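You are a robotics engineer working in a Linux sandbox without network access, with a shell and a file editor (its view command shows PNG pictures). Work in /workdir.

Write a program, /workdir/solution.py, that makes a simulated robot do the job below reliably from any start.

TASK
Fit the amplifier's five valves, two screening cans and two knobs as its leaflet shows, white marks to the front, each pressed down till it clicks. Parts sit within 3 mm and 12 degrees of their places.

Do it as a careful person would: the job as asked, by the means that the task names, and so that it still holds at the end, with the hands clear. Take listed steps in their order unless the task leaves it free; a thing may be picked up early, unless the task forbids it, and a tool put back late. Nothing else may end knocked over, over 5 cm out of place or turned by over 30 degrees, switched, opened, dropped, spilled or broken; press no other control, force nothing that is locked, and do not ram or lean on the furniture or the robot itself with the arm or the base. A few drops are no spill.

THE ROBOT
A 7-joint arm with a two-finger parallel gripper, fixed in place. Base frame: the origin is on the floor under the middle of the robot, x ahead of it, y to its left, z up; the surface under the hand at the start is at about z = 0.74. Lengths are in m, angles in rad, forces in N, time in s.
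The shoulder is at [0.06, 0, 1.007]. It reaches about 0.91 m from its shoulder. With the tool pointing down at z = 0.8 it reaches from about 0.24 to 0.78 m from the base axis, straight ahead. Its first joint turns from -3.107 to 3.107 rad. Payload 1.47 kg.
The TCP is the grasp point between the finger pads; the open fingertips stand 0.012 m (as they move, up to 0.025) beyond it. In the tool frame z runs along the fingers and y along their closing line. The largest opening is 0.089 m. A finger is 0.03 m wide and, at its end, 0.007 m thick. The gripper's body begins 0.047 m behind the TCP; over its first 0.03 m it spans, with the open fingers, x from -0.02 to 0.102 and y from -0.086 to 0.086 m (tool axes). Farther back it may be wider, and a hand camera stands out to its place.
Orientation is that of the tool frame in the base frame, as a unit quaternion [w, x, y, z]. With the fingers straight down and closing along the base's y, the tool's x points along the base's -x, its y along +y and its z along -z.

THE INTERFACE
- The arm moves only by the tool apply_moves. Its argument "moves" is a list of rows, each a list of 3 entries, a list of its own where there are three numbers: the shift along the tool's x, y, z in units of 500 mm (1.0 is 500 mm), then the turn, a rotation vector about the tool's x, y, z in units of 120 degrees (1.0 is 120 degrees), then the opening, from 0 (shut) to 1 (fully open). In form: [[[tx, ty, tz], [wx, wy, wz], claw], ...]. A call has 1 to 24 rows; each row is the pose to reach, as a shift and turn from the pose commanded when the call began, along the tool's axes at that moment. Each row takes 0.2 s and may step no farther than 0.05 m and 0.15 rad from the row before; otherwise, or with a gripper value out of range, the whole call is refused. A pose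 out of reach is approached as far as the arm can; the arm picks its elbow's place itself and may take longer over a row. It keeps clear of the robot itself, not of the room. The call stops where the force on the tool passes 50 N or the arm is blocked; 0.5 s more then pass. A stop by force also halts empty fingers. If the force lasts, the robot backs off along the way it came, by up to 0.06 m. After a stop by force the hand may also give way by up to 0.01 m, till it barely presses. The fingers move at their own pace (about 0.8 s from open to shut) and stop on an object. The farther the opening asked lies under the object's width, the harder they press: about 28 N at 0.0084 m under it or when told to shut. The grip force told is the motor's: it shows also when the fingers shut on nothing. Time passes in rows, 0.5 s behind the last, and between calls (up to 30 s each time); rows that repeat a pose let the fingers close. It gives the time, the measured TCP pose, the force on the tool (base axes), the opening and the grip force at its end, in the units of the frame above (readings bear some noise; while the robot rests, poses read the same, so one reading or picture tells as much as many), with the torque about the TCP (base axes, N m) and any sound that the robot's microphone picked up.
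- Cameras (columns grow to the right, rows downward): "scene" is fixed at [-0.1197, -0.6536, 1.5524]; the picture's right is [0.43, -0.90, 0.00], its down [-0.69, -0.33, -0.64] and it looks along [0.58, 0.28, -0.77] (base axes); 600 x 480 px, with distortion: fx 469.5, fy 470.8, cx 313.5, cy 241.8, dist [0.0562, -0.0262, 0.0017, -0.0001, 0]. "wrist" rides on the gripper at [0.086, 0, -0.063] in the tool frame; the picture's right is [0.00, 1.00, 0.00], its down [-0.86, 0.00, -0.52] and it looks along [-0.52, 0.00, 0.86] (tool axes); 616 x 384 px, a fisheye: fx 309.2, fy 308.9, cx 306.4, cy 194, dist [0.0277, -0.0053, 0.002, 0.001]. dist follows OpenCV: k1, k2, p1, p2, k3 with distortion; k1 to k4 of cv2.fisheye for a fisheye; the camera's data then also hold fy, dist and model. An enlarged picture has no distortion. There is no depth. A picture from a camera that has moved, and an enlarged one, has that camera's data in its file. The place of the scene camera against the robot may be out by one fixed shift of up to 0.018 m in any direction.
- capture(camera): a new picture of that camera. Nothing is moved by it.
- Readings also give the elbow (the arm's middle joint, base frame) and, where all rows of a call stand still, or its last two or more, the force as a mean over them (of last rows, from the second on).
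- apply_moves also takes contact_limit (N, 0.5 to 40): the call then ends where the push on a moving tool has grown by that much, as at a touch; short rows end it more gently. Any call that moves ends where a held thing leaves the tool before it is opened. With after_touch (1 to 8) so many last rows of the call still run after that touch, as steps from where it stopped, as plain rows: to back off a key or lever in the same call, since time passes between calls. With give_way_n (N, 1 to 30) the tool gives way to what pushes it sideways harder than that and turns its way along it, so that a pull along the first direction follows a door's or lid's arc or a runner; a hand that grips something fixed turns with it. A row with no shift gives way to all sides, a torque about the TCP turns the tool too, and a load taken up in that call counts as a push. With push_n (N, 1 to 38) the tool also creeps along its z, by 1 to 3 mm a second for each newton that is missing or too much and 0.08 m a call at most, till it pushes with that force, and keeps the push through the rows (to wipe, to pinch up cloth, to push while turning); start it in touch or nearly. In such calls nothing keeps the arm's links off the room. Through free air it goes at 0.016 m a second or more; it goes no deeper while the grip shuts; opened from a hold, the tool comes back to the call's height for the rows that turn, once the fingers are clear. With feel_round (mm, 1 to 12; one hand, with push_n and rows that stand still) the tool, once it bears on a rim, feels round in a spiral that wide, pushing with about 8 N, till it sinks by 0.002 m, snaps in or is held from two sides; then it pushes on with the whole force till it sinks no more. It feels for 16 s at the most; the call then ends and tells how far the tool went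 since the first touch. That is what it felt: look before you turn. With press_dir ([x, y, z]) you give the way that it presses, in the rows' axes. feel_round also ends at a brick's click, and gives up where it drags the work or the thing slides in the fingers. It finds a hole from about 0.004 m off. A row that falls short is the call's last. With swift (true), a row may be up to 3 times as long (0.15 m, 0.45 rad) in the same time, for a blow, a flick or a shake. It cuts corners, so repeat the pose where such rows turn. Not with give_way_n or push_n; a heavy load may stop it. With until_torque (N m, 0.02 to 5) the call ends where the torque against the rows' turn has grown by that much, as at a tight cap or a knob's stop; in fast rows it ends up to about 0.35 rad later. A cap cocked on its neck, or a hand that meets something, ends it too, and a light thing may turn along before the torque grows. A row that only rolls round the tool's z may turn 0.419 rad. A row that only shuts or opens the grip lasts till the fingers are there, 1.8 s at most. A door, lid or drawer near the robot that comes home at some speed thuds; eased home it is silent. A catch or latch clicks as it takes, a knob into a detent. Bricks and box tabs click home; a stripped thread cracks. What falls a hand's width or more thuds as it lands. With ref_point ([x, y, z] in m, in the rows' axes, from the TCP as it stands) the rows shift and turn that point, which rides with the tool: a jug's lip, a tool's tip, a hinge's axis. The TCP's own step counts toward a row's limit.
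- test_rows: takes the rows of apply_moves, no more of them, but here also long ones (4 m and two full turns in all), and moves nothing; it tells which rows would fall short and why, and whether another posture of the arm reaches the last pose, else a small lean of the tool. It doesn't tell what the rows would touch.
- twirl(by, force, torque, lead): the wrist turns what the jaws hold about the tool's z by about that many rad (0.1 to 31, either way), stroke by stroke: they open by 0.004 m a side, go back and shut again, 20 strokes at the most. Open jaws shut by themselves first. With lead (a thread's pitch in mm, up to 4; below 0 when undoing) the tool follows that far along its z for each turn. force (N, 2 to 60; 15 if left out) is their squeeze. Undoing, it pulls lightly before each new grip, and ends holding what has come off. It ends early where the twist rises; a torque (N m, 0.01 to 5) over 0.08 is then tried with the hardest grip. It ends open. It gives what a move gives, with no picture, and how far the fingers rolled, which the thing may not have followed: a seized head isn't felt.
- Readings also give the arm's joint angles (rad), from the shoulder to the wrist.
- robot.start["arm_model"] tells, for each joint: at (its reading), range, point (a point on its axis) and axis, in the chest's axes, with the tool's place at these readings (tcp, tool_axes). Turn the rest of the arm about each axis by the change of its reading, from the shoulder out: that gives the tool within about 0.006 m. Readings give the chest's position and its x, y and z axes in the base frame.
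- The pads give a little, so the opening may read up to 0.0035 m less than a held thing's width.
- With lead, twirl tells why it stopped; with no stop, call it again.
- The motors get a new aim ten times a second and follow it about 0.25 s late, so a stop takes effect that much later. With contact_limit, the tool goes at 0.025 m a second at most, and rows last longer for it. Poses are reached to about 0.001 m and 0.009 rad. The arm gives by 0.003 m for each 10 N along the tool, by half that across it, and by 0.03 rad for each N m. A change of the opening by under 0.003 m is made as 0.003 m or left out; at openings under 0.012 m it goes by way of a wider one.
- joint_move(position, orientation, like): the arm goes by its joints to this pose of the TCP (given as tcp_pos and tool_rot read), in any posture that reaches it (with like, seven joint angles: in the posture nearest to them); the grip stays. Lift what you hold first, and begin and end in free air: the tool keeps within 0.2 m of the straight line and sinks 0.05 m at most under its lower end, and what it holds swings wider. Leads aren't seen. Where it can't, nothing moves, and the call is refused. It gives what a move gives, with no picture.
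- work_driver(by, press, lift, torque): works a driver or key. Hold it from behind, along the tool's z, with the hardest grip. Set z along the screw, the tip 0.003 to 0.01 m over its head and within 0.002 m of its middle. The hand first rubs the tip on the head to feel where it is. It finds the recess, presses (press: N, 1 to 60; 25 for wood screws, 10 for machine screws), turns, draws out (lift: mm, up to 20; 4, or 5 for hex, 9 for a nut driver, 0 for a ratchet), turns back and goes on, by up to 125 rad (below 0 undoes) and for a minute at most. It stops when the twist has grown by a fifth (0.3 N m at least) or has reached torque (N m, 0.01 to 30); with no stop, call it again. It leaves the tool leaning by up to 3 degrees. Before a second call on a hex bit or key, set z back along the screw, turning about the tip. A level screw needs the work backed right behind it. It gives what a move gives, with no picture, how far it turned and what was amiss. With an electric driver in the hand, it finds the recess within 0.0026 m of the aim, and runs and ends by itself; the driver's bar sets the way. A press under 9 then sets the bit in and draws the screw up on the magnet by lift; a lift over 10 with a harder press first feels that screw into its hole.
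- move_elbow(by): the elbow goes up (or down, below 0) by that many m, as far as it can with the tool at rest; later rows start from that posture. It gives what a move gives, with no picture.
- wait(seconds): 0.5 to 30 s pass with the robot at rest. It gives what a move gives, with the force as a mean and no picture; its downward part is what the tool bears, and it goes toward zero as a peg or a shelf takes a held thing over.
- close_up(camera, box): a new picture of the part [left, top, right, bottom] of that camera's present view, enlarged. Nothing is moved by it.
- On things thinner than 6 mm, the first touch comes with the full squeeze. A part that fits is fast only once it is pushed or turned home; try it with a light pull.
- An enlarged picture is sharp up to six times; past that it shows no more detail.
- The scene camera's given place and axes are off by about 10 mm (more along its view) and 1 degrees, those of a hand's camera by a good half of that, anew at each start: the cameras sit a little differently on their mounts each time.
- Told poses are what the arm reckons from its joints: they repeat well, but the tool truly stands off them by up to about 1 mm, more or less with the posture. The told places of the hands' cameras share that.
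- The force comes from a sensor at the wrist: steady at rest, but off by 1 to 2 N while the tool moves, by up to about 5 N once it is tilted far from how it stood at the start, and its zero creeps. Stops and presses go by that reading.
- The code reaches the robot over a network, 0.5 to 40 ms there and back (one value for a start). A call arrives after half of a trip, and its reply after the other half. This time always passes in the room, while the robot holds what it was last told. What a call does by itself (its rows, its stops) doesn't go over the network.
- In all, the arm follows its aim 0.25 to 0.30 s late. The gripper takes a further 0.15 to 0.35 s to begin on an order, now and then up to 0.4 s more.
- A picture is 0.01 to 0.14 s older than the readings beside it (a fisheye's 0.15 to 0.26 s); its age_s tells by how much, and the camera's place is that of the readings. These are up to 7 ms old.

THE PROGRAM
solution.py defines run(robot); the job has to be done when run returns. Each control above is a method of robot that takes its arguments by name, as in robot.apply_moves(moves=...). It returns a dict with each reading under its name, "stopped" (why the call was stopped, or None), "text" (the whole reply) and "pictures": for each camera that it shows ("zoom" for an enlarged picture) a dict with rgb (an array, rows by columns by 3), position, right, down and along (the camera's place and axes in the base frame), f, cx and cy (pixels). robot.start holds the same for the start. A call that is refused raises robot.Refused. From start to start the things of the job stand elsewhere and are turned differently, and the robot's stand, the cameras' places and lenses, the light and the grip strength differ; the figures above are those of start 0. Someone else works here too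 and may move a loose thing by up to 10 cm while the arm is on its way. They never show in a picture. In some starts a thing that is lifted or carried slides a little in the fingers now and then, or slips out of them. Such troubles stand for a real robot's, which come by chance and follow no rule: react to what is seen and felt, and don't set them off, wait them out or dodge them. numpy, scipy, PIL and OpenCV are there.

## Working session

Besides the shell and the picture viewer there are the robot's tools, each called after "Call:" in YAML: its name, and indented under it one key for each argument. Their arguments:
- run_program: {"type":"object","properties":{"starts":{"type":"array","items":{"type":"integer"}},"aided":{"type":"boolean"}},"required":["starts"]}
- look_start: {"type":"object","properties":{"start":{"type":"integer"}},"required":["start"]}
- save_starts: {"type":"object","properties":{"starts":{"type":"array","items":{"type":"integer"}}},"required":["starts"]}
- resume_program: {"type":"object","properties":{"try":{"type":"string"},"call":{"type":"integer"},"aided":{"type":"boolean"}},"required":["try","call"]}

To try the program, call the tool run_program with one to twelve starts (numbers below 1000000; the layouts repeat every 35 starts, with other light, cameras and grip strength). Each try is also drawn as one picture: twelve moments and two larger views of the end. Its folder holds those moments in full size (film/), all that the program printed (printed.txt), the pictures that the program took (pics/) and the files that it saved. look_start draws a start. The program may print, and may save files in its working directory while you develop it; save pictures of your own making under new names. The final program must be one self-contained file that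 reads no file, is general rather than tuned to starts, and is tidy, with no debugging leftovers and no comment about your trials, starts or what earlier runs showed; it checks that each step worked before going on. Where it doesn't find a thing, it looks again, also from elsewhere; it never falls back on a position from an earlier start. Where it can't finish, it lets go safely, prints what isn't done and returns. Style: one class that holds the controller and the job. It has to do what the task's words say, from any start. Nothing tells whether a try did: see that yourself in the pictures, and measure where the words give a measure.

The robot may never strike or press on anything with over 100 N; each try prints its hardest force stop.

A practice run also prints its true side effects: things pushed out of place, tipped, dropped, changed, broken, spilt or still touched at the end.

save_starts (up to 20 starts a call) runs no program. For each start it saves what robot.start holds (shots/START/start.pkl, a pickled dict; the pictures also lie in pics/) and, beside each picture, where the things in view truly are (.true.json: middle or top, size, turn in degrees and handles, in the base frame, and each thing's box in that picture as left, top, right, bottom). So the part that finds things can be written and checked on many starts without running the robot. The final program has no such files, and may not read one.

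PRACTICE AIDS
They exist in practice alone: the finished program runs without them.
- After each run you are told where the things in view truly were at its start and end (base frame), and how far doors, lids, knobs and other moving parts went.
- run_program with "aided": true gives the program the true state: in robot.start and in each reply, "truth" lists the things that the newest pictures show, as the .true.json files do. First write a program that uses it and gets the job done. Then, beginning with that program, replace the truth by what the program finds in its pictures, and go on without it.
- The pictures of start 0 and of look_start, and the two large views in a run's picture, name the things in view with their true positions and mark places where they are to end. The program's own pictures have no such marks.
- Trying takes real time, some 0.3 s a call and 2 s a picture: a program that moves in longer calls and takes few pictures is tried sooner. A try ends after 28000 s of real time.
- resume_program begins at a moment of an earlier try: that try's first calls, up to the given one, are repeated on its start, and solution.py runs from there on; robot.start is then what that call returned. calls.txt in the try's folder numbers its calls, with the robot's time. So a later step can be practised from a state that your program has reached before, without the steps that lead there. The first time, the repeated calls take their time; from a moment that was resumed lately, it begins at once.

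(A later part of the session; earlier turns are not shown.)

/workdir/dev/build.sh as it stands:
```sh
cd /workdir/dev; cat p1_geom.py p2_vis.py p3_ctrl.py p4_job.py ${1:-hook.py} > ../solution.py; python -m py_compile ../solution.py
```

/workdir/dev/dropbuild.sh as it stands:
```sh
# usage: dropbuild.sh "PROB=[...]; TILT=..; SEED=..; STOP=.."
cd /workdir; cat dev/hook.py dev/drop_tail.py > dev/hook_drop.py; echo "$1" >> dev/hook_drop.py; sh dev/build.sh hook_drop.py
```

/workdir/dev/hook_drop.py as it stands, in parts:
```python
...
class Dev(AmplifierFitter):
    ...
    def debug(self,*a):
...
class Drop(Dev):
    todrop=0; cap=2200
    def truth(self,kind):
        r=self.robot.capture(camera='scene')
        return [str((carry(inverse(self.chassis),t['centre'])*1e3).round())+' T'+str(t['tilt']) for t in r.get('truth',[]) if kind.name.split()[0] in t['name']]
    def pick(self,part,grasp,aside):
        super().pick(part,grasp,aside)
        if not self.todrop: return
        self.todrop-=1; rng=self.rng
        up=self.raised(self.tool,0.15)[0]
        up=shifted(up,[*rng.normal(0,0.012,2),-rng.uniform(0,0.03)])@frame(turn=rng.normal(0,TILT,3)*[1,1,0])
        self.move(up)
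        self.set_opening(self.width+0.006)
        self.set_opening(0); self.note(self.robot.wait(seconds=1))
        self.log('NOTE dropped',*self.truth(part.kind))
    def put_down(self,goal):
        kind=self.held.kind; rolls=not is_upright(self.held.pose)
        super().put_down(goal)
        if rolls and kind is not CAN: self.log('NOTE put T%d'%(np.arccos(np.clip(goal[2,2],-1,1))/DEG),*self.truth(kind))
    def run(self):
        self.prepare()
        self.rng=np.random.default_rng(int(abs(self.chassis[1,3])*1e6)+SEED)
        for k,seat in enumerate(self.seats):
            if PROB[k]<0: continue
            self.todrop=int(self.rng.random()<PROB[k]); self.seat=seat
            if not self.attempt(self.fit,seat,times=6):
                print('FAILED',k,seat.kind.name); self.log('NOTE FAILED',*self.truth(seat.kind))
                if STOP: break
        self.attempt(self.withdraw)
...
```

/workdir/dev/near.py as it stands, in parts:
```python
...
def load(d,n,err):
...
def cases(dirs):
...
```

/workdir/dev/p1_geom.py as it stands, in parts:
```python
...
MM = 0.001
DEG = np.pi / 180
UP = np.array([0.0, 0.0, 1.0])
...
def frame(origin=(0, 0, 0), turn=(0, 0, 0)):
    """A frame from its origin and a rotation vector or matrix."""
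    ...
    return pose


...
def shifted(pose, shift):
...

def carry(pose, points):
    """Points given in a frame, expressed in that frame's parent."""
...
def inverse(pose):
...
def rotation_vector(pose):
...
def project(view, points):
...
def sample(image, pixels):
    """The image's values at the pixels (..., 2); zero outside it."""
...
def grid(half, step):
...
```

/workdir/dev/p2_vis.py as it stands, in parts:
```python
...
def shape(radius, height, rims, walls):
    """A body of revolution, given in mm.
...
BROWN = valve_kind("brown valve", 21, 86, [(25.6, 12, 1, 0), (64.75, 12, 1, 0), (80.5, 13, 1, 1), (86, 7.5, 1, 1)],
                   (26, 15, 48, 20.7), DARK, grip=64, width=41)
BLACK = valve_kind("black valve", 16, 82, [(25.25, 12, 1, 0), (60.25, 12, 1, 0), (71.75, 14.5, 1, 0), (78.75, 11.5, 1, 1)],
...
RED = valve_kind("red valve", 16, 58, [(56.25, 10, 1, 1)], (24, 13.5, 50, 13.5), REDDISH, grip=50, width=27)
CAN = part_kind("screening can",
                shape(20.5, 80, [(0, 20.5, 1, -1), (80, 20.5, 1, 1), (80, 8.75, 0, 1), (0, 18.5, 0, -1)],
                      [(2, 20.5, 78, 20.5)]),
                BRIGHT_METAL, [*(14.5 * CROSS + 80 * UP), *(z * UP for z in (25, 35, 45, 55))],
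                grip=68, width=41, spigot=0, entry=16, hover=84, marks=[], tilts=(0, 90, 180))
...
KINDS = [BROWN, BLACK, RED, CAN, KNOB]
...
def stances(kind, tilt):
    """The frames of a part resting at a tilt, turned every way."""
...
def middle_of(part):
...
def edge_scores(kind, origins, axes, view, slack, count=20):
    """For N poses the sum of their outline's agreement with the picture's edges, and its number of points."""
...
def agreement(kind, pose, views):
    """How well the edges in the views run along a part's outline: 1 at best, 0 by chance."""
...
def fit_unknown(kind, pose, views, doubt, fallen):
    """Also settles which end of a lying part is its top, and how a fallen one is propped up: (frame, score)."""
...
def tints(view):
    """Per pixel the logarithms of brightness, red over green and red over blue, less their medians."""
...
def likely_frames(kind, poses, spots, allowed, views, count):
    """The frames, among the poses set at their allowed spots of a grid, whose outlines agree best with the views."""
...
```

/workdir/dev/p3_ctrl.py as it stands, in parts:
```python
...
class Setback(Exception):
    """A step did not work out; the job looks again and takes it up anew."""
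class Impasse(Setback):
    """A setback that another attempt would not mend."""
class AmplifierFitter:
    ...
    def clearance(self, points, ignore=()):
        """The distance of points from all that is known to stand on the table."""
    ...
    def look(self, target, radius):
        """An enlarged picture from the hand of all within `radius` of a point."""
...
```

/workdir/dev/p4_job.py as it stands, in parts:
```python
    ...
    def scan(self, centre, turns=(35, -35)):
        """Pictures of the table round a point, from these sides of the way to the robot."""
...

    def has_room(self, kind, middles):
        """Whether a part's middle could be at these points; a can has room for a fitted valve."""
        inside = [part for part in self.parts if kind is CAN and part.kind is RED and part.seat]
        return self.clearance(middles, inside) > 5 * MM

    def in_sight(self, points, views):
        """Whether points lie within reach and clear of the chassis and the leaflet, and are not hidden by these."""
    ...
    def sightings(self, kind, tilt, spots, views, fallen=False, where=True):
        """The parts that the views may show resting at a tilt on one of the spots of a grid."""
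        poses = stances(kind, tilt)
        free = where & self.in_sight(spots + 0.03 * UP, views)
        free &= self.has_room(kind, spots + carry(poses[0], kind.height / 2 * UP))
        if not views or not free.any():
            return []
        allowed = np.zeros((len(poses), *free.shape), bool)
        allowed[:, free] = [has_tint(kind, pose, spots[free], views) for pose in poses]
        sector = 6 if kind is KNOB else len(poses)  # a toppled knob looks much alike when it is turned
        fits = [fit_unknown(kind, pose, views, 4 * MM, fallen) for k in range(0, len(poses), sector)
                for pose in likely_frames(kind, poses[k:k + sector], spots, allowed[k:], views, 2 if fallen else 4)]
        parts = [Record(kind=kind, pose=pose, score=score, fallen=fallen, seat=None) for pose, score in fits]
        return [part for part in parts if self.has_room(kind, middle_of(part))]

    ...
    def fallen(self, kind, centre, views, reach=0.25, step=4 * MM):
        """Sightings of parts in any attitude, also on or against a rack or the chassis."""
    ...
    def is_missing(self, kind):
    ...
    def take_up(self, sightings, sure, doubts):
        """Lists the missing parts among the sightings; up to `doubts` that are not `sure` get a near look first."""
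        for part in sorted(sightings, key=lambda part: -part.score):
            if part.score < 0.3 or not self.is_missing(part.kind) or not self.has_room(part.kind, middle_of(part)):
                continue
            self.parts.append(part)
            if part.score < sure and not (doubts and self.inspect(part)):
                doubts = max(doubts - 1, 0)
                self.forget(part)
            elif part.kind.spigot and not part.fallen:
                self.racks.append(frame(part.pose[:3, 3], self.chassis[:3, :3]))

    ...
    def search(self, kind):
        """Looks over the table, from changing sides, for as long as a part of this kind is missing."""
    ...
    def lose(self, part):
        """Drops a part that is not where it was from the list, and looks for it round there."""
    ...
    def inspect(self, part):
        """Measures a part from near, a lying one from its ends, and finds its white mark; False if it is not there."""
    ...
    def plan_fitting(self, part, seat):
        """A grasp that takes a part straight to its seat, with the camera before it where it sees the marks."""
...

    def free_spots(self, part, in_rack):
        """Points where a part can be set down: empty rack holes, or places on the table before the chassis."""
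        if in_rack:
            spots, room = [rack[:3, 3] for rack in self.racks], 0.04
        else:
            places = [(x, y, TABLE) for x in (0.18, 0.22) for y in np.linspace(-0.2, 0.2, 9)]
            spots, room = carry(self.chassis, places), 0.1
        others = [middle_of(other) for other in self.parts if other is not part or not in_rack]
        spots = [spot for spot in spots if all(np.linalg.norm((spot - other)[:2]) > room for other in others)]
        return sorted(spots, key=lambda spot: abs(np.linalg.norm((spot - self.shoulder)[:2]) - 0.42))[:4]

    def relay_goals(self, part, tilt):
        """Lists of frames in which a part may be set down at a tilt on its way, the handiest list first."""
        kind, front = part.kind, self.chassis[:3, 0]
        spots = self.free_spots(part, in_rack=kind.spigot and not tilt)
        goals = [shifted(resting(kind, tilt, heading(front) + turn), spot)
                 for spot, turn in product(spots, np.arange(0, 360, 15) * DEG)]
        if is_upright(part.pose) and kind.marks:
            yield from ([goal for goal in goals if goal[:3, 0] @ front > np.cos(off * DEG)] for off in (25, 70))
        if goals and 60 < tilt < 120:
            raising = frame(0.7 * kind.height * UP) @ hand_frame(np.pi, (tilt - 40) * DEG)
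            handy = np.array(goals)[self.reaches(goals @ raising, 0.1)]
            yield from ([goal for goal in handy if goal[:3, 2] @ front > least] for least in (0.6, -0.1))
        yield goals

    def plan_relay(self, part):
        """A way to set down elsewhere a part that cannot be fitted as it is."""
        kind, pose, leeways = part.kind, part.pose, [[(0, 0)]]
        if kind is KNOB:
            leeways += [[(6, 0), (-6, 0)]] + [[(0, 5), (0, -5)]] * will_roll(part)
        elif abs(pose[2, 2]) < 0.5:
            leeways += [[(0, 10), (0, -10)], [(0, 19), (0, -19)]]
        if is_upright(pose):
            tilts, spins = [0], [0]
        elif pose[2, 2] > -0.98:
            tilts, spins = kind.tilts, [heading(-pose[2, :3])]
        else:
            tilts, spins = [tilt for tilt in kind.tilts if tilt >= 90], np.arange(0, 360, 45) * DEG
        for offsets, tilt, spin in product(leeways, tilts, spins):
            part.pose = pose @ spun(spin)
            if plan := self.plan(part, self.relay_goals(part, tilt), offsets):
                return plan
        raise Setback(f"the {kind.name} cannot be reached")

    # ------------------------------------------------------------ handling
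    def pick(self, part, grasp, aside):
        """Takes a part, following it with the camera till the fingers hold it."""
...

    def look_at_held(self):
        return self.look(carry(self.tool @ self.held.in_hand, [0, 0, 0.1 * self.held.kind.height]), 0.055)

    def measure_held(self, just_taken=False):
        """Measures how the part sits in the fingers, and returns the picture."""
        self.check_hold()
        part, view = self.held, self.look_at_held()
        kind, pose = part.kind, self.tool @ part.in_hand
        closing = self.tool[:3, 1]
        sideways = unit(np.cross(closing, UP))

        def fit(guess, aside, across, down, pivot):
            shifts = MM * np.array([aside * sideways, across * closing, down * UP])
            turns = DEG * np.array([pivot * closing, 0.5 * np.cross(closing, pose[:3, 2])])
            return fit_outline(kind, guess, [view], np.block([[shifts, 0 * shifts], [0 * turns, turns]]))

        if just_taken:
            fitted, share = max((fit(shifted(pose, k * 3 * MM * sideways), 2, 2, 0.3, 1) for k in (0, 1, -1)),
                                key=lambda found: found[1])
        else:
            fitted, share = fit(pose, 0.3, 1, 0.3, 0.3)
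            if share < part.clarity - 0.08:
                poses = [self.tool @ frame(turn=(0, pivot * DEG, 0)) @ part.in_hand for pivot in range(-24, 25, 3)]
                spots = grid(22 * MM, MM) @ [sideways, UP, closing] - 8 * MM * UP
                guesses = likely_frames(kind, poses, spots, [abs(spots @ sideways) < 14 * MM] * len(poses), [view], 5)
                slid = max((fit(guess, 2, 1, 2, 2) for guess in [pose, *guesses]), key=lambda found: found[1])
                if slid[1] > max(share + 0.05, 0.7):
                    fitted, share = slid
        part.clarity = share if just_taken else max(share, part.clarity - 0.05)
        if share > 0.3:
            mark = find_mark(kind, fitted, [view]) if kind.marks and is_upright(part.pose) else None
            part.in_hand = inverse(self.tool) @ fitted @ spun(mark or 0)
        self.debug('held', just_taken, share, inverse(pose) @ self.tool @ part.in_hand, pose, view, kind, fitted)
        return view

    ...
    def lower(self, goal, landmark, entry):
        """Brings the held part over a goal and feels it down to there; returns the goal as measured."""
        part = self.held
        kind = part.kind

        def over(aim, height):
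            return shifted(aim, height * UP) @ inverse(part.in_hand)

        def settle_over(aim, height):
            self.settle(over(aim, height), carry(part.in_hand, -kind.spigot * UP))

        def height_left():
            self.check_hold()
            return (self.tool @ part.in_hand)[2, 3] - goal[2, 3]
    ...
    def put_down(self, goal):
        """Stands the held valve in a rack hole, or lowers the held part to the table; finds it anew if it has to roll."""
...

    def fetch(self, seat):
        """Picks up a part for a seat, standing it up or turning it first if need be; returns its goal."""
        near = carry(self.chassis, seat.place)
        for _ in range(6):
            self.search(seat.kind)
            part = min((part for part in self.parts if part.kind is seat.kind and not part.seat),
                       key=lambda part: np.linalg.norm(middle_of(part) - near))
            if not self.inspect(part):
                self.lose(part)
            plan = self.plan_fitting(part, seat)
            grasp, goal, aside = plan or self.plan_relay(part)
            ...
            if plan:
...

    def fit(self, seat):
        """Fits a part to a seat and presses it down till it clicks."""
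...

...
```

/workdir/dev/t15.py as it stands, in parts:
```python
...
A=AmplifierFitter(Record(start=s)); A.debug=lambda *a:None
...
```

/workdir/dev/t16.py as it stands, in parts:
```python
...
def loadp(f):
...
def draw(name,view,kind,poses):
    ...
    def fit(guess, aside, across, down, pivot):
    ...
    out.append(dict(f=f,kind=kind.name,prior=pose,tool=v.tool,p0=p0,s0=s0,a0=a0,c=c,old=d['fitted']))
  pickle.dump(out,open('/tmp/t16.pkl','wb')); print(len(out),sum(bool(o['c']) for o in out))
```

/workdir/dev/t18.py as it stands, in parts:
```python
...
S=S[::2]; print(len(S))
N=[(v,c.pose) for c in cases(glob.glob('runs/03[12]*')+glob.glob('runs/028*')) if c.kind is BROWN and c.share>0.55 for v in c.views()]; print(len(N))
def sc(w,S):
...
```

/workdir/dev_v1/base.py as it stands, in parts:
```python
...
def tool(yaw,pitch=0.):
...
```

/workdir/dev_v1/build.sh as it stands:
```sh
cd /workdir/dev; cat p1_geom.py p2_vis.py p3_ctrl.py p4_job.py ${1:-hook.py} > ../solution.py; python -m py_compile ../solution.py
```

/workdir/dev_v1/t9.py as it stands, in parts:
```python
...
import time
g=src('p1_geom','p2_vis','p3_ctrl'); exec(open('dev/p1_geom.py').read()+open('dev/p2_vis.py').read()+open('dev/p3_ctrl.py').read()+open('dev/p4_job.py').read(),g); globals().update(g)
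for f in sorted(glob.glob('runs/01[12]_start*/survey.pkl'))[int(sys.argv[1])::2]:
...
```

```bash
cd /workdir && sed -i 's/(26, 15, 48, 20.7)/(28, 14.2, 50, 20.4)/' dev/p2_vis.py && sh dev/build.sh && cat > dev/t19.py <<'E'
from t16 import *
out=pickle.load(open('/tmp/t16.pkl','rb'))
CS=list(cases(glob.glob('runs/03[12]*')))
def sc(k,S):
    t=n=0
    for v,p in S:
        a,b=edge_scores(k,p[None,:3,3],p[None,:3,2],v,0.25*MM,96); t+=a[0]; n+=b[0]
    return t/max(n,1),n/len(S)
for kind in KINDS:
    S=[(loadp(o['f'])[1],o['p0']) for o in [o for o in out if o['kind']==kind.name and o['s0']>0.78 and o['p0'][2,2]>0.99][-24:]]
    N=[(v,c.pose) for c in [c for c in CS if c.kind is kind and c.share>0.55][-14:] for v in c.views()]
    print(kind.name,len(S),len(N))
    for r in kind.rims/[MM,MM,1,1]:
        s=''
        for T in (S,N):
            f=lambda dz,dr:sc(shape(1,1,[r+[dz,dr,0,0]],[]),T)
            b=max((f(dz,dr)[0],dz,dr) for dz in (-1,-0.5,0,0.5,1) for dr in (-1,-0.5,0,0.5,1)); s+='  now %.2f n %.0f'%f(0,0)+' best %.2f dz %.1f dr %.1f |'%b
        print('  rim',r,s)
    for w in kind.walls/MM:
        s=''
        for T in (S,N):
            f=lambda a,b:sc(shape(1,1,[(0,1,0,0)],[w+[0,a,0,b]]),T)
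            b=max((f(a,b)[0],a,b) for a in (-1,-0.6,-0.3,0,0.3,0.6,1) for b in (-1,-0.6,-0.3,0,0.3,0.6,1)); s+='  now %.2f n %.0f'%f(0,0)+' best %.2f %.1f %.1f |'%b
        print('  wall',w,s)
E
time python dev/t19.py
```

```text
brown valve 24 28
  rim [ 0.25 15.75  1.   -1.  ]   now 0.80 n 42 best 0.80 dz 0.0 dr 0.0 |  now 0.41 n 59 best 0.57 dz 1.0 dr 0.5 |
  rim [17.25 16.    1.    0.  ]   now 0.68 n 42 best 0.68 dz 0.0 dr 0.0 |  now 0.72 n 45 best 0.72 dz 0.0 dr 0.0 |
  rim [25.6 12.   1.   0. ]   now 0.75 n 44 best 0.75 dz 0.0 dr 0.0 |  now 0.75 n 45 best 0.75 dz 0.0 dr 0.0 |
  rim [64.75 12.    1.    0.  ]   now 0.81 n 42 best 0.81 dz 0.0 dr 0.0 |  now 0.75 n 45 best 0.75 dz 0.0 dr 0.0 |
  rim [80.5 13.   1.   1. ]   now 0.59 n 15 best 0.59 dz 0.0 dr 0.0 |  now 0.61 n 76 best 0.61 dz 0.0 dr 0.0 |
  rim [86.   7.5  1.   1. ]   now 0.00 n 0 best 0.00 dz 1.0 dr 1.0 |  now 0.67 n 76 best 0.67 dz 0.0 dr 0.0 |
  wall [ 1.  15.9 16.  15.9]   now 0.91 n 24 best 0.93 -0.3 0.0 |  now 0.81 n 24 best 0.83 -0.3 0.0 |
  wall [28.  14.2 50.  20.4]   now 0.81 n 29 best 0.86 -0.3 0.0 |  now 0.74 n 34 best 0.74 0.0 0.0 |
black valve 24 28
  rim [ 0.25 15.75  1.   -1.  ]   now 0.74 n 42 best 0.74 dz 1.0 dr 0.5 |  now 0.58 n 48 best 0.59 dz -0.5 dr 0.0 |
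  rim [17.25 16.    1.    0.  ]   now 0.78 n 42 best 0.78 dz 0.0 dr 0.0 |  now 0.70 n 44 best 0.70 dz 0.0 dr 0.0 |
  rim [25.25 12.    1.    0.  ]   now 0.90 n 44 best 0.90 dz 0.0 dr 0.0 |  now 0.74 n 44 best 0.74 dz 0.0 dr 0.0 |
  rim [60.25 12.    1.    0.  ]   now 0.79 n 36 best 0.79 dz 0.0 dr 0.0 |  now 0.66 n 44 best 0.66 dz 0.0 dr 0.0 |
  rim [71.75 14.5   1.    0.  ]   now 0.72 n 22 best 0.72 dz 0.0 dr 0.0 |  now 0.54 n 44 best 0.55 dz -0.5 dr 0.0 |
  rim [78.75 11.5   1.    1.  ]   now 0.65 n 24 best 0.67 dz 0.5 dr 0.5 |  now 0.51 n 92 best 0.51 dz 0.0 dr 0.0 |
  wall [ 1.  15.9 16.  15.9]   now 0.93 n 24 best 0.95 -0.3 0.0 |  now 0.70 n 24 best 0.71 -0.3 0.0 |
  wall [24. 15. 70. 15.]   now 0.73 n 17 best 0.78 0.3 -1.0 |  now 0.74 n 72 best 0.75 0.0 -0.3 |
red valve 24 28
  rim [ 0.25 15.75  1.   -1.  ]   now 0.81 n 42 best 0.81 dz 0.0 dr 0.0 |  now 0.63 n 53 best 0.63 dz 0.5 dr 0.0 |
  rim [17.25 16.    1.    0.  ]   now 0.57 n 29 best 0.78 dz 1.0 dr -1.0 |  now 0.58 n 44 best 0.58 dz 1.0 dr -1.0 |
  rim [56.25 10.    1.    1.  ]   now 0.80 n 83 best 0.80 dz 0.0 dr 0.0 |  now 0.68 n 87 best 0.68 dz 0.0 dr 0.0 |
  wall [ 1.  15.9 16.  15.9]   now 0.84 n 10 best 0.89 -0.3 0.0 |  now 0.81 n 24 best 0.81 -0.3 0.0 |
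  wall [24.  13.5 50.  13.5]   now 0.00 n 0 best 0.50 -0.3 1.0 |  now 0.81 n 40 best 0.84 -0.6 0.0 |
screening can 24 28
  rim [ 0.  20.5  1.  -1. ]   now 0.85 n 40 best 0.86 dz 0.5 dr 0.0 |  now 0.79 n 52 best 0.79 dz 0.0 dr 0.0 |
  rim [80.  20.5  1.   1. ]   now 0.95 n 20 best 0.95 dz -0.5 dr -0.5 |  now 0.85 n 87 best 0.85 dz 0.0 dr 0.0 |
  rim [80.    8.75  0.    1.  ]   now 0.98 n 16 best 0.98 dz 0.0 dr 0.0 |  now 0.91 n 79 best 0.91 dz 0.0 dr 0.0 |
  rim [ 0.  18.5  0.  -1. ]   now 0.00 n 0 best 0.00 dz 1.0 dr 1.0 |  now 0.96 n 17 best 0.96 dz 0.0 dr 0.0 |
  wall [ 2.  20.5 78.  20.5]   now 0.87 n 58 best 0.87 0.0 0.0 |  now 0.72 n 120 best 0.72 0.0 0.0 |
knob 24 28
  rim [ 0.   15.75  1.   -1.  ]   now 0.59 n 25 best 0.59 dz 0.5 dr 0.5 |  now 0.77 n 44 best 0.81 dz -0.5 dr 0.0 |
  rim [ 4.25 16.    1.    0.  ]   now 0.48 n 22 best 0.48 dz 0.0 dr 0.0 |  now 0.73 n 44 best 0.73 dz 0.0 dr 0.0 |
  rim [19.   10.75  1.    1.  ]   now 0.80 n 61 best 0.80 dz 0.0 dr 0.0 |  now 0.71 n 96 best 0.71 dz 0.0 dr 0.0 |
  wall [ 5. 12. 17. 12.]   now 0.00 n 0 best 0.58 -0.3 -1.0 |  now 0.53 n 18 best 0.53 0.0 0.0 |
real	0m22.952s
user	0m22.260s
sys	0m0.599s
```

```bash
cd /workdir && python - <<'E'
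import re
p='dev/p4_job.py'; s=open(p).read()
old=s[s.index("        if just_taken:\n            fitted, share = max("):s.index("        part.clarity = share if just_taken")]
new='''        def merit(found):
            change = inverse(pose) @ found[0]
            doubt = 4 * np.linalg.norm(change[:3, 3]) + 0.2 * np.linalg.norm(rotation_vector(change))
            return (found[1] + agreement(kind, found[0], [view])) / 2 - doubt

        if just_taken:
            fitted, share = max((fit(shifted(pose, k * 3 * MM * sideways), 2, 2, 0.3, 1) for k in (0, 1, -1)),
                                key=lambda found: found[1])
        else:
            fitted, share = fit(pose, 0.3, 1, 0.3, 0.3)
            if share < part.clarity - 0.08:
                slid = max((fit(guess, 2, 1, 2, 2) for guess in self.slides(view, sideways)), key=merit)
                if merit(slid) > max(merit((fitted, share)) + 0.05, 0.48):
                    fitted, share = slid
'''
s=s.replace(old,new)
s=s.replace('''    def look_at_held(self):
        return self.look(carry(self.tool @ self.held.in_hand, [0, 0, 0.1 * self.held.kind.height]), 0.055)

''','''    def slides(self, view, sideways):
        """Frames to which the held part may have slid between the pads."""
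        poses = [self.tool @ frame(turn=(0, pivot * DEG, 0)) @ self.held.in_hand for pivot in range(-24, 25, 3)]
        spots = grid(22 * MM, MM) @ [sideways, UP, self.tool[:3, 1]] - 8 * MM * UP
        likely = likely_frames(self.held.kind, poses, spots, [abs(spots @ sideways) < 14 * MM] * len(poses), [view], 5)
        return likely + [shifted(self.tool @ self.held.in_hand, -drop * MM * UP) for drop in range(0, 22, 3)]

''')
s=s.replace('''        part, view = self.held, self.look_at_held()
        kind, pose = part.kind, self.tool @ part.in_hand
        closing''','''        part = self.held
        kind, pose = part.kind, self.tool @ part.in_hand
        view = self.look(carry(pose, 0.1 * kind.height * UP), 0.055)
        closing''')
open(p,'w').write(s)
E
sh dev/build.sh; cat > /tmp/v.py <<'E'
import sys; sys.path.insert(0,'/workdir/dev')
from t15 import *
from t16 import draw
import time
c,v=scan('runs/031_start27/s006.pkl')
t=time.process_time()
r=A.fallen(BROWN,c,v); print(time.process_time()-t)
r.sort(key=lambda p:-p.score)
for p in r[:8]: print((carry(inverse(A.chassis),middle_of(p))*1e3).round(),round(np.arccos(np.clip(p.pose[2,2],-1,1))/DEG),round(p.score,2))
for k,w in enumerate(v): draw(f'x{k}',w,BROWN,[p.pose for p in r[:3]])
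E
python /tmp/v.py; grep -E 'NOTE|scan|part' runs/031_start27/log.txt | sed -n 10,30p; python dev/mont.py view/a.png 2 800 /tmp/x0.jpg /tmp/x1.jpg
```

```text
22.997501923
[-43. -20.  37.] 22 0.37
[ 18. -49.  29.] 16 0.36
[-56.  16.  20.] 90 0.35
[-39. -27.  54.] 22 0.32
[-44. -18.  35.] 21 0.32
[ -12. -119.   12.] 115 0.32
[-46. -16.  55.] 4 0.31
[-55.  15.  27.] 84 0.3
63s c35 part red valve [ 67. 224. -11.] tilt 0 0.5985 False
63s c35 part black valve [ -9. 225.   0.] tilt 0 0.5983 False
109s c58 NOTE dropped [ -73. -329.  -43.] T85
121s c66 scan s6 2 13.2736
211s c84 scan s9 2 61.0463
290s c102 scan s12 2 111.9244
371s c120 scan s15 2 153.8351
468s c144 scan s19 2 238.3420
550s c162 scan s22 2 294.1638
635s c180 scan s25 2 341.4040
705s c198 scan s28 2 380.8676
748s c210 scan s30 2 403.4966
812s c222 scan s32 2 444.4490
902s c242 scan s35 2 511.5065
984s c260 scan s38 2 582.7333
1063s c278 scan s41 2 636.5661
1152s c296 scan s44 2 688.6968
1196s c311 part brown valve [ 13. 235.  16.] tilt 115 0.4758 True
1245s c324 scan s48 2 733.0776
1336s c342 scan s51 2 787.8743
1416s c360 scan s54 2 841.3147
```

View /workdir/view/a.png

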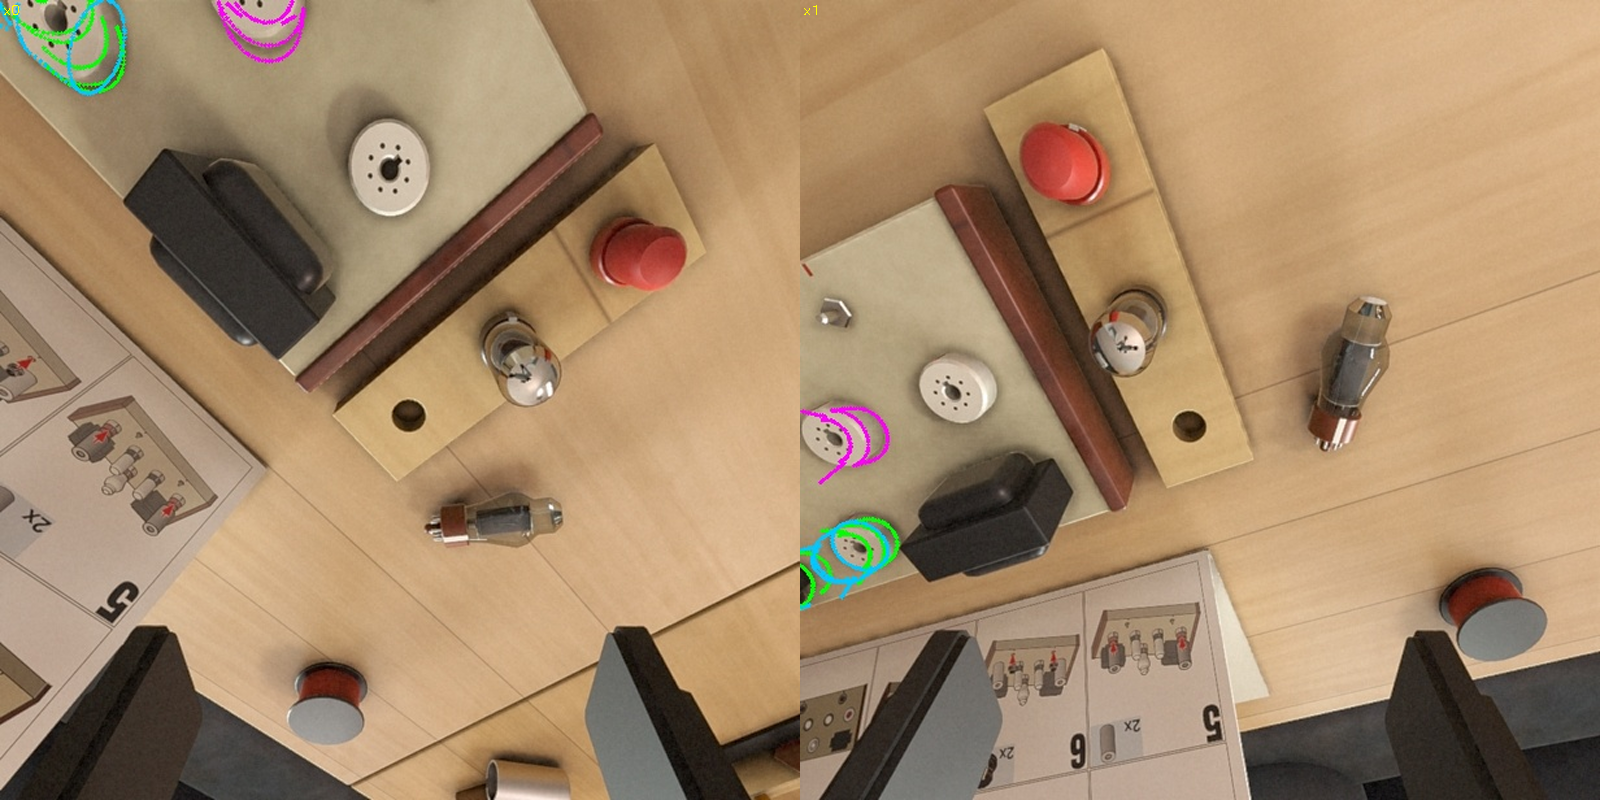

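```bash
cd /workdir && cat > /tmp/v.py <<'E'
import sys; sys.path.insert(0,'/workdir/dev')
from t15 import *
from t16 import draw
np.set_printoptions(suppress=True,precision=2,linewidth=200)
c,v=scan('runs/031_start27/s006.pkl')
print([(p.kind.name,(carry(inverse(A.chassis),middle_of(p))*1e3).round()) for p in A.parts])
m=carry(A.chassis,MM*np.array([-73,-329,-62]))
spots=grid(0.02,0.004)+m
print(A.in_sight(spots+0.03*UP,v).sum(),A.has_room(BROWN,spots+0.02*UP).sum())
for T in (85,90):
  poses=stances(BROWN,T)
  for p in likely_frames(BROWN,poses,spots,np.ones((36,*spots.shape[:2]),bool),v,2):
    q,s=fit_unknown(BROWN,p,v,4*MM,True); print(T,s,np.arccos(q[2,2])/DEG,agreement(BROWN,q,v),[sample(tints(w),project(w,carry(q,BROWN.probes))) for w in v][0].T)
E
python /tmp/v.py
```

```text
[('screening can', array([ -24., -344.,  -41.])), ('screening can', array([ 32., 317., -23.])), ('black valve', array([   9., -227.,    1.])), ('knob', array([ 234., -267.,  -52.])), ('red valve', array([  84., -227.,  -11.])), ('knob', array([210., 238., -53.])), ('red valve', array([ 67., 224., -11.])), ('black valve', array([ -9., 225.,   0.]))]
121 84
85 0.5500691659283778 82.24121093638755 0.5055616130495354 [[-0.95 -0.99 -0.88 -0.8 ]
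 [-0.06 -0.15 -0.17 -0.18]
 [-0.23 -0.42 -0.43 -0.46]]
85 0.17578840296918713 84.96454723047741 0.13467507146705313 [[0.13 0.13 0.13 0.11]
 [0.02 0.02 0.01 0.01]
 [0.04 0.04 0.03 0.01]]
90 0.5438451530636066 82.0157245004901 0.5069229106308449 [[-0.95 -0.99 -0.88 -0.8 ]
 [-0.07 -0.15 -0.17 -0.18]
 [-0.23 -0.42 -0.43 -0.46]]
90 0.17720049115820682 89.98029607647385 0.13803275411931587 [[0.13 0.14 0.12 0.12]
 [0.02 0.01 0.01 0.01]
 [0.04 0.03 0.03 0.02]]
```

```bash
cd /workdir && python - <<'E'
p='dev/p4_job.py'; s=open(p).read()
def rep(a,b,n=1):
    global s
    assert s.count(a)==n,(a,s.count(a)); s=s.replace(a,b)
rep('''    def has_room(self, kind, middles):
        """Whether a part's middle could be at these points; a can has room for a fitted valve."""
        inside = [part for part in self.parts if kind is CAN and part.kind is RED and part.seat]
        return self.clearance(middles, inside) > 5 * MM
''','''    def has_room(self, kind, middles, fallen):
        """Whether a part's middle could be at these points.

        A can has room for a fitted valve, and a falling part may have knocked a can or a knob away.
        """
        inside = [part for part in self.parts if kind is CAN and part.kind is RED and part.seat]
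        light = [part for part in self.loose_parts() if fallen and part.kind is not kind and not part.kind.spigot]
        return self.clearance(middles, inside + light) > 5 * MM

    def loose_parts(self):
        return [part for part in self.parts if not part.seat]
''')
rep("free &= self.has_room(kind, spots + carry(poses[0], kind.height / 2 * UP))","free &= self.has_room(kind, spots + carry(poses[0], kind.height / 2 * UP), fallen)")
rep("return [part for part in parts if self.has_room(kind, middle_of(part))]","return [part for part in parts if self.has_room(kind, middle_of(part), fallen)]")
rep('''            if part.score < 0.3 or not self.is_missing(part.kind) or not self.has_room(part.kind, middle_of(part)):
                continue
''','''            wanted = part.score > 0.3 and self.is_missing(part.kind)
            if not wanted or not self.has_room(part.kind, middle_of(part), part.fallen):
                continue
''')
rep('''    def free_spots(self, part, in_rack):
        """Points where a part can be set down: empty rack holes, or places on the table before the chassis."""
''','''    def free_spots(self, part, in_rack, clear_of):
        """Points where a part can be set down: empty rack holes, or places on the table before the chassis."""
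''')
rep('''        others = [middle_of(other) for other in self.parts if other is not part or not in_rack]
        spots = [spot for spot in spots if all(np.linalg.norm((spot - other)[:2]) > room for other in others)]
''','''        taken = [(other, 0.1 if other is clear_of else room) for other in self.parts if other is not part or not in_rack]
        spots = [spot for spot in spots if all(np.linalg.norm((spot - middle_of(other))[:2]) > gap for other, gap in taken)]
''')
rep("def relay_goals(self, part, tilt):","def relay_goals(self, part, tilt, clear_of):")
rep("spots = self.free_spots(part, in_rack=kind.spigot and not tilt)","spots = self.free_spots(part, kind.spigot and not tilt, clear_of)")
rep('''    def plan_relay(self, part):
        """A way to set down elsewhere a part that cannot be fitted as it is."""
''','''    def plan_relay(self, part, clear_of=None):
        """A way to set down elsewhere a part that cannot be fitted as it is or that hems another in, or None."""
''')
rep("            tilts, spins = [0], [0]\n","            tilts, spins = [0, 90] if clear_of and kind.spigot else [0], [0]\n")
rep('''self.relay_goals(part, tilt), offsets):
                return plan
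        raise Setback(f"the {kind.name} cannot be reached")
''','''self.relay_goals(part, tilt, clear_of), offsets):
                return plan
        return None
''')
old=s[s.index("    def fetch(self, seat):"):s.index("    def fit(self, seat):")]
new='''    def relay(self, part):
        """Sets a part down where it is handier; if it is hemmed in, moves a loose neighbour away instead."""
        def distance(other):
            return np.linalg.norm((middle_of(other) - middle_of(part))[:2])

        for other in sorted((other for other in self.loose_parts() if distance(other) < 0.11), key=distance):
            if other is not part and not self.inspect(other):
                self.lose(other)
            if plan := self.plan_relay(other, None if other is part else part):
                grasp, goal, aside = plan
                self.debug('plan', False, grasp, goal, aside / MM, other.kind)
                self.pick(other, grasp, aside)
                self.put_down(goal)
                return
        raise Setback(f"the {part.kind.name} cannot be reached")

    def fetch(self, seat):
        """Picks up a part for a seat, standing it up or turning it first if need be; returns its goal."""
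        near = carry(self.chassis, seat.place)
        for _ in range(7):
            self.search(seat.kind)
            part = min((part for part in self.loose_parts() if part.kind is seat.kind),
                       key=lambda part: np.linalg.norm(middle_of(part) - near))
            if not self.inspect(part):
                self.lose(part)
            if plan := self.plan_fitting(part, seat):
                grasp, goal, aside = plan
                self.debug('plan', True, grasp, goal, aside / MM)
                self.pick(part, grasp, aside)
                return goal
            self.relay(part)
            near = middle_of(part)
        raise Impasse(f"the {seat.kind.name} could not be set up for fitting")

'''
s=s.replace(old,new)
open(p,'w').write(s)
E
sh dev/build.sh; sed -n 1,60p dev/t12.py | head -30; grep -E 'refit|NOTE|SETB' runs/031_start34/log.txt | tail -8;  grep -E 'refit|NOTE|SETB' runs/031_start29/log.txt | tail -5; grep -E 'refit|NOTE|SETB' runs/031_start33/log.txt | tail -5
```

```text
import sys,pickle,time; sys.path.insert(0,'/workdir')
from solution import *
s=pickle.load(open('shots/0/start.pkl','rb'))
A=AmplifierFitter(Record(start=s))
d=pickle.load(open('runs/028_start20/s065.pkl','rb'))
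A.chassis,A.table,A.racks=d['chassis'],d['table'],d['racks']
K={k.name:k for k in KINDS}
base=[Record(kind=K[n],pose=p,seat=s) for n,p,s in d['parts']]
print(fmt(A.chassis),[(p.kind.name,p.seat) for p in base])
rng=np.random.default_rng(0)
for tilt in (180,102):
  for i in range(14):
    loc=[rng.uniform(-0.08,0.2),rng.choice([-1,1])*rng.uniform(0.21,0.4),TABLE] if i>2 else [0.172,0.149-0.1*i,TABLE]
    spot=carry(A.chassis,loc)
    part=Record(kind=KNOB,pose=shifted(resting(KNOB,tilt,rng.uniform(0,6.28)),spot),seat=None)
    A.parts=base+[part]
    if A.clearance(middle_of(part),[part])<0.02: continue
    t=time.time()
    try:
        g,goal,aside=A.plan_relay(part)
        tool=part.pose@g; t2=goal@g
        print(tilt,(np.array(loc)*1e3).round(),'->',round(np.arccos(np.clip(goal[2,2],-1,1))/DEG),'lean',round(np.arcsin(tool[2,0])/DEG),round(np.arcsin(t2[2,0])/DEG),"aside",aside,"roll",round(np.arcsin(tool[2,1])/DEG),'contact',(carry(inverse(g),[0,0,0.002])*1e3).round(1),'fall',round(1e3*(A.table+0.002-carry(t2,hand_points(0.032))[:,2].min())),'%.1fs'%(time.time()-t))
    except Setback as e: print(tilt,(np.array(loc)*1e3).round(),e,'%.1fs'%(time.time()-t))
399s c174 SETBACK the black valve cannot be reached
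412s c182 refit black valve 0.7077 [[639.9 268.5 757.3] [-108.4   33.3  107.4]] d21 0.0887
412s c182 SETBACK the black valve cannot be reached
425s c190 refit black valve 0.6371 [[638.7 269.7 756.1] [-109.1   32.3  108.1]] d22 0.0887
425s c190 SETBACK the black valve cannot be reached
438s c198 refit black valve 0.7191 [[639.3 268.2 757.3] [-108.3   33.4  107.3]] d23 0.0887
438s c198 SETBACK the black valve cannot be reached
438s c198 NOTE FAILED [ -10. -309.  -47.] T91 [  0. 240.  -7.] T0
498s c159 refit brown valve 0.7150 [[616.  214.  776.7] [ 103.1   26.3 -117.6]] d20 0.0887
498s c159 SETBACK the brown valve cannot be reached
512s c167 refit brown valve 0.7192 [[615.7 214.2 776.6] [ 103.    26.4 -117.5]] d21 0.0887
512s c167 SETBACK the brown valve cannot be reached
512s c167 NOTE FAILED [ -36. -215.  -22.] T83
563s c339 refit red valve 0.7124 [[573.3 166.6 756.1] [-130.3    5.3  119.5]] d41 0.0888
563s c339 SETBACK the red valve cannot be reached
575s c347 refit red valve 0.6994 [[573.7 166.9 756.3] [-130.4    5.   119.6]] d42 0.0888
575s c347 SETBACK the red valve cannot be reached
575s c347 NOTE FAILED [ 75. 242. -17.] T0 [  50. -191.  -46.] T94
```

```bash
cd /workdir && L=$(tail -1 dev/hook_drop.py); echo "$L"; sed -i 's/cap=2200/cap=1300/' dev/drop_tail.py; sh dev/dropbuild.sh "$L"; tail -1 solution.py
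```

```text
PROB=[0.6,0.45,0.45,0.45,0.45,0.5,0.5,0.4,0.4]; TILT=0.15; SEED=1; STOP=1
PROB=[0.6,0.45,0.45,0.45,0.45,0.5,0.5,0.4,0.4]; TILT=0.15; SEED=1; STOP=1
```

Call:
run_program:
  starts: [29,34,27]
  aided: true

```text
start 29: the program ran to its end; ended at 1807 s after 676 calls; force stops 0; side effects: none; picture: runs/033_start29/film.png
truly, at the start (base frame, m): brown based valve middle [0.612, 0.207, 0.798], turned -72.0 degrees; black based valve middle [0.537, 0.21, 0.796], turned -42.0 degrees; black based valve middle [0.547, -0.27, 0.796], turned -140.0 degrees; red valve middle [0.472, -0.27, 0.784], turned -55.0 degrees; red valve middle [0.462, 0.213, 0.784], turned -127.0 degrees; screening can middle [0.599, 0.328, 0.76], turned 165.0 degrees; screening can middle [0.601, -0.384, 0.78], turned -111.0 degrees; pointer knob middle [0.322, 0.192, 0.749], turned -123.0 degrees; pointer knob middle [0.533, -0.39, 0.749], turned -16.0 degrees; amplifier chassis middle [0.55, -0.02, 0.792], turned -90.0 degrees; long valve rack middle [0.537, 0.21, 0.751], turned -92.0 degrees
truly, at the end (base frame, m): brown based valve middle [0.606, -0.02, 0.838], turned -89.0 degrees; black based valve middle [0.603, 0.264, 0.755], turned 95.0 degrees; black based valve middle [0.538, 0.02, 0.836], turned -90.0 degrees; red valve middle [0.472, -0.27, 0.784], turned -55.0 degrees; red valve middle [0.462, 0.213, 0.784], turned -127.0 degrees; screening can middle [0.607, 0.603, 0.761], turned 88.0 degrees; screening can middle [0.601, -0.384, 0.78], turned -111.0 degrees; pointer knob middle [0.322, 0.192, 0.749], turned -123.0 degrees; pointer knob middle [0.533, -0.39, 0.749], turned -16.0 degrees; long valve rack middle [0.537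, 0.21, 0.751], turned -92.0 degrees; amplifier chassis middle [0.55, -0.02, 0.792], turned -90.0 degrees; spool of wire middle [0.86, 0.38, 0.76], turned -90.0 degrees
Setback: the brown valve slipped out of the fingers.
Setback: the brown valve cannot be reached.
Setback: the black valve slipped out of the fingers.
Setback: the screening can was not where it had been.
Setback: the black valve slipped out of the fingers.
Setback: the black valve was not where it had been.
Setback: the black valve was not where it had been.
Setback: the black valve was not where it had been.
Setback: the black valve was not where it had been.
FAILED 2 black valve

start 34: the program ran to its end; ended at 1170 s after 621 calls; force stops 0; side effects: none; picture: runs/033_start34/film.png
truly, at the start (base frame, m): brown based valve middle [0.714, 0.223, 0.798], turned -66.0 degrees; black based valve middle [0.639, 0.217, 0.796], turned -36.0 degrees; black based valve middle [0.6, -0.261, 0.796], turned -148.0 degrees; red valve middle [0.525, -0.251, 0.784], turned -63.0 degrees; red valve middle [0.564, 0.212, 0.784], turned -121.0 degrees; screening can middle [0.612, 0.327, 0.78], turned -70.0 degrees; screening can middle [0.64, -0.387, 0.78], turned -79.0 degrees; pointer knob middle [0.414, 0.302, 0.749], turned -86.0 degrees; pointer knob middle [0.469, -0.351, 0.749], turned -43.0 degrees; short valve rack middle [0.562, -0.256, 0.751], turned -98.0 degrees; amplifier chassis middle [0.6, -0.02, 0.792], turned -90.0 degrees
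truly, at the end (base frame, m): brown based valve middle [0.656, -0.02, 0.838], turned -90.0 degrees; black based valve middle [0.588, -0.06, 0.836], turned -90.0 degrees; black based valve middle [0.588, 0.02, 0.836], turned -90.0 degrees; red valve middle [0.525, -0.251, 0.784], turned -63.0 degrees; red valve middle [0.427, 0.324, 0.755], turned -129.0 degrees; screening can middle [0.45, 0.519, 0.761], turned -22.0 degrees; screening can middle [0.64, -0.387, 0.78], turned -79.0 degrees; pointer knob middle [0.414, 0.301, 0.749], turned -86.0 degrees; pointer knob middle [0.469, -0.351, 0.749], turned -43.0 degrees; long valve rack middle [0.639, 0.217, 0.751], turned -86.0 degrees; amplifier chassis middle [0.6, -0.02, 0.792], turned -90.0 degrees
Setback: the brown valve slipped out of the fingers.
Setback: the black valve slipped out of the fingers.
Setback: the screening can slipped out of the fingers.
Setback: the black valve was not where it had been.
Setback: the red valve slipped out of the fingers.
Setback: the red valve cannot be reached.
Setback: the red valve cannot be reached.
Setback: the red valve cannot be reached.
Setback: the red valve cannot be reached.
Setback: the red valve cannot be reached.
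FAILED 3 red valve

start 27: the program ran to its end; ended at 821 s after 314 calls; force stops 0; side effects: none; picture: runs/033_start27/film.png
truly, at the start (base frame, m): brown based valve middle [0.666, 0.156, 0.798], turned -70.0 degrees; black based valve middle [0.591, 0.156, 0.796], turned -40.0 degrees; black based valve middle [0.609, -0.295, 0.796], turned -141.0 degrees; red valve middle [0.534, -0.294, 0.784], turned -56.0 degrees; red valve middle [0.516, 0.156, 0.784], turned -125.0 degrees; screening can middle [0.625, 0.273, 0.76], turned -41.0 degrees; screening can middle [0.568, -0.387, 0.78], turned -77.0 degrees; pointer knob middle [0.366, 0.197, 0.749], turned -169.0 degrees; pointer knob middle [0.39, -0.309, 0.749], turned -52.0 degrees; amplifier chassis middle [0.6, -0.07, 0.792], turned -90.0 degrees; short valve rack middle [0.571, -0.295, 0.751], turned -91.0 degrees; long valve rack middle [0.591, 0.156, 0.751], turned -90.0 degrees
truly, at the end (base frame, m): brown based valve middle [0.656, -0.07, 0.838], turned -90.0 degrees; black based valve middle [0.588, -0.03, 0.836], turned -91.0 degrees; black based valve middle [0.688, -0.384, 0.755], turned -26.0 degrees; red valve middle [0.534, -0.294, 0.784], turned -56.0 degrees; red valve middle [0.516, 0.156, 0.784], turned -125.0 degrees; screening can middle [0.625, 0.273, 0.76], turned -41.0 degrees; screening can middle [0.458, -0.349, 0.761], turned 137.0 degrees; pointer knob middle [0.366, 0.197, 0.749], turned -169.0 degrees; pointer knob middle [0.39, -0.309, 0.749], turned -52.0 degrees; short valve rack middle [0.571, -0.295, 0.751], turned -91.0 degrees; spare choke middle [0.91, -0.47, 0.763], turned -78.0 degrees; amplifier chassis middle [0.6,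 -0.07, 0.792], turned -90.0 degrees; amplifier leaflet middle [0.866, -0.085, 0.873], turned -92.0 degrees
Setback: the black valve slipped out of the fingers.
Setback: the black valve cannot be reached.
Setback: the black valve cannot be reached.
Setback: the black valve cannot be reached.
Setback: the black valve cannot be reached.
Setback: the black valve cannot be reached.
FAILED 2 black valve
```

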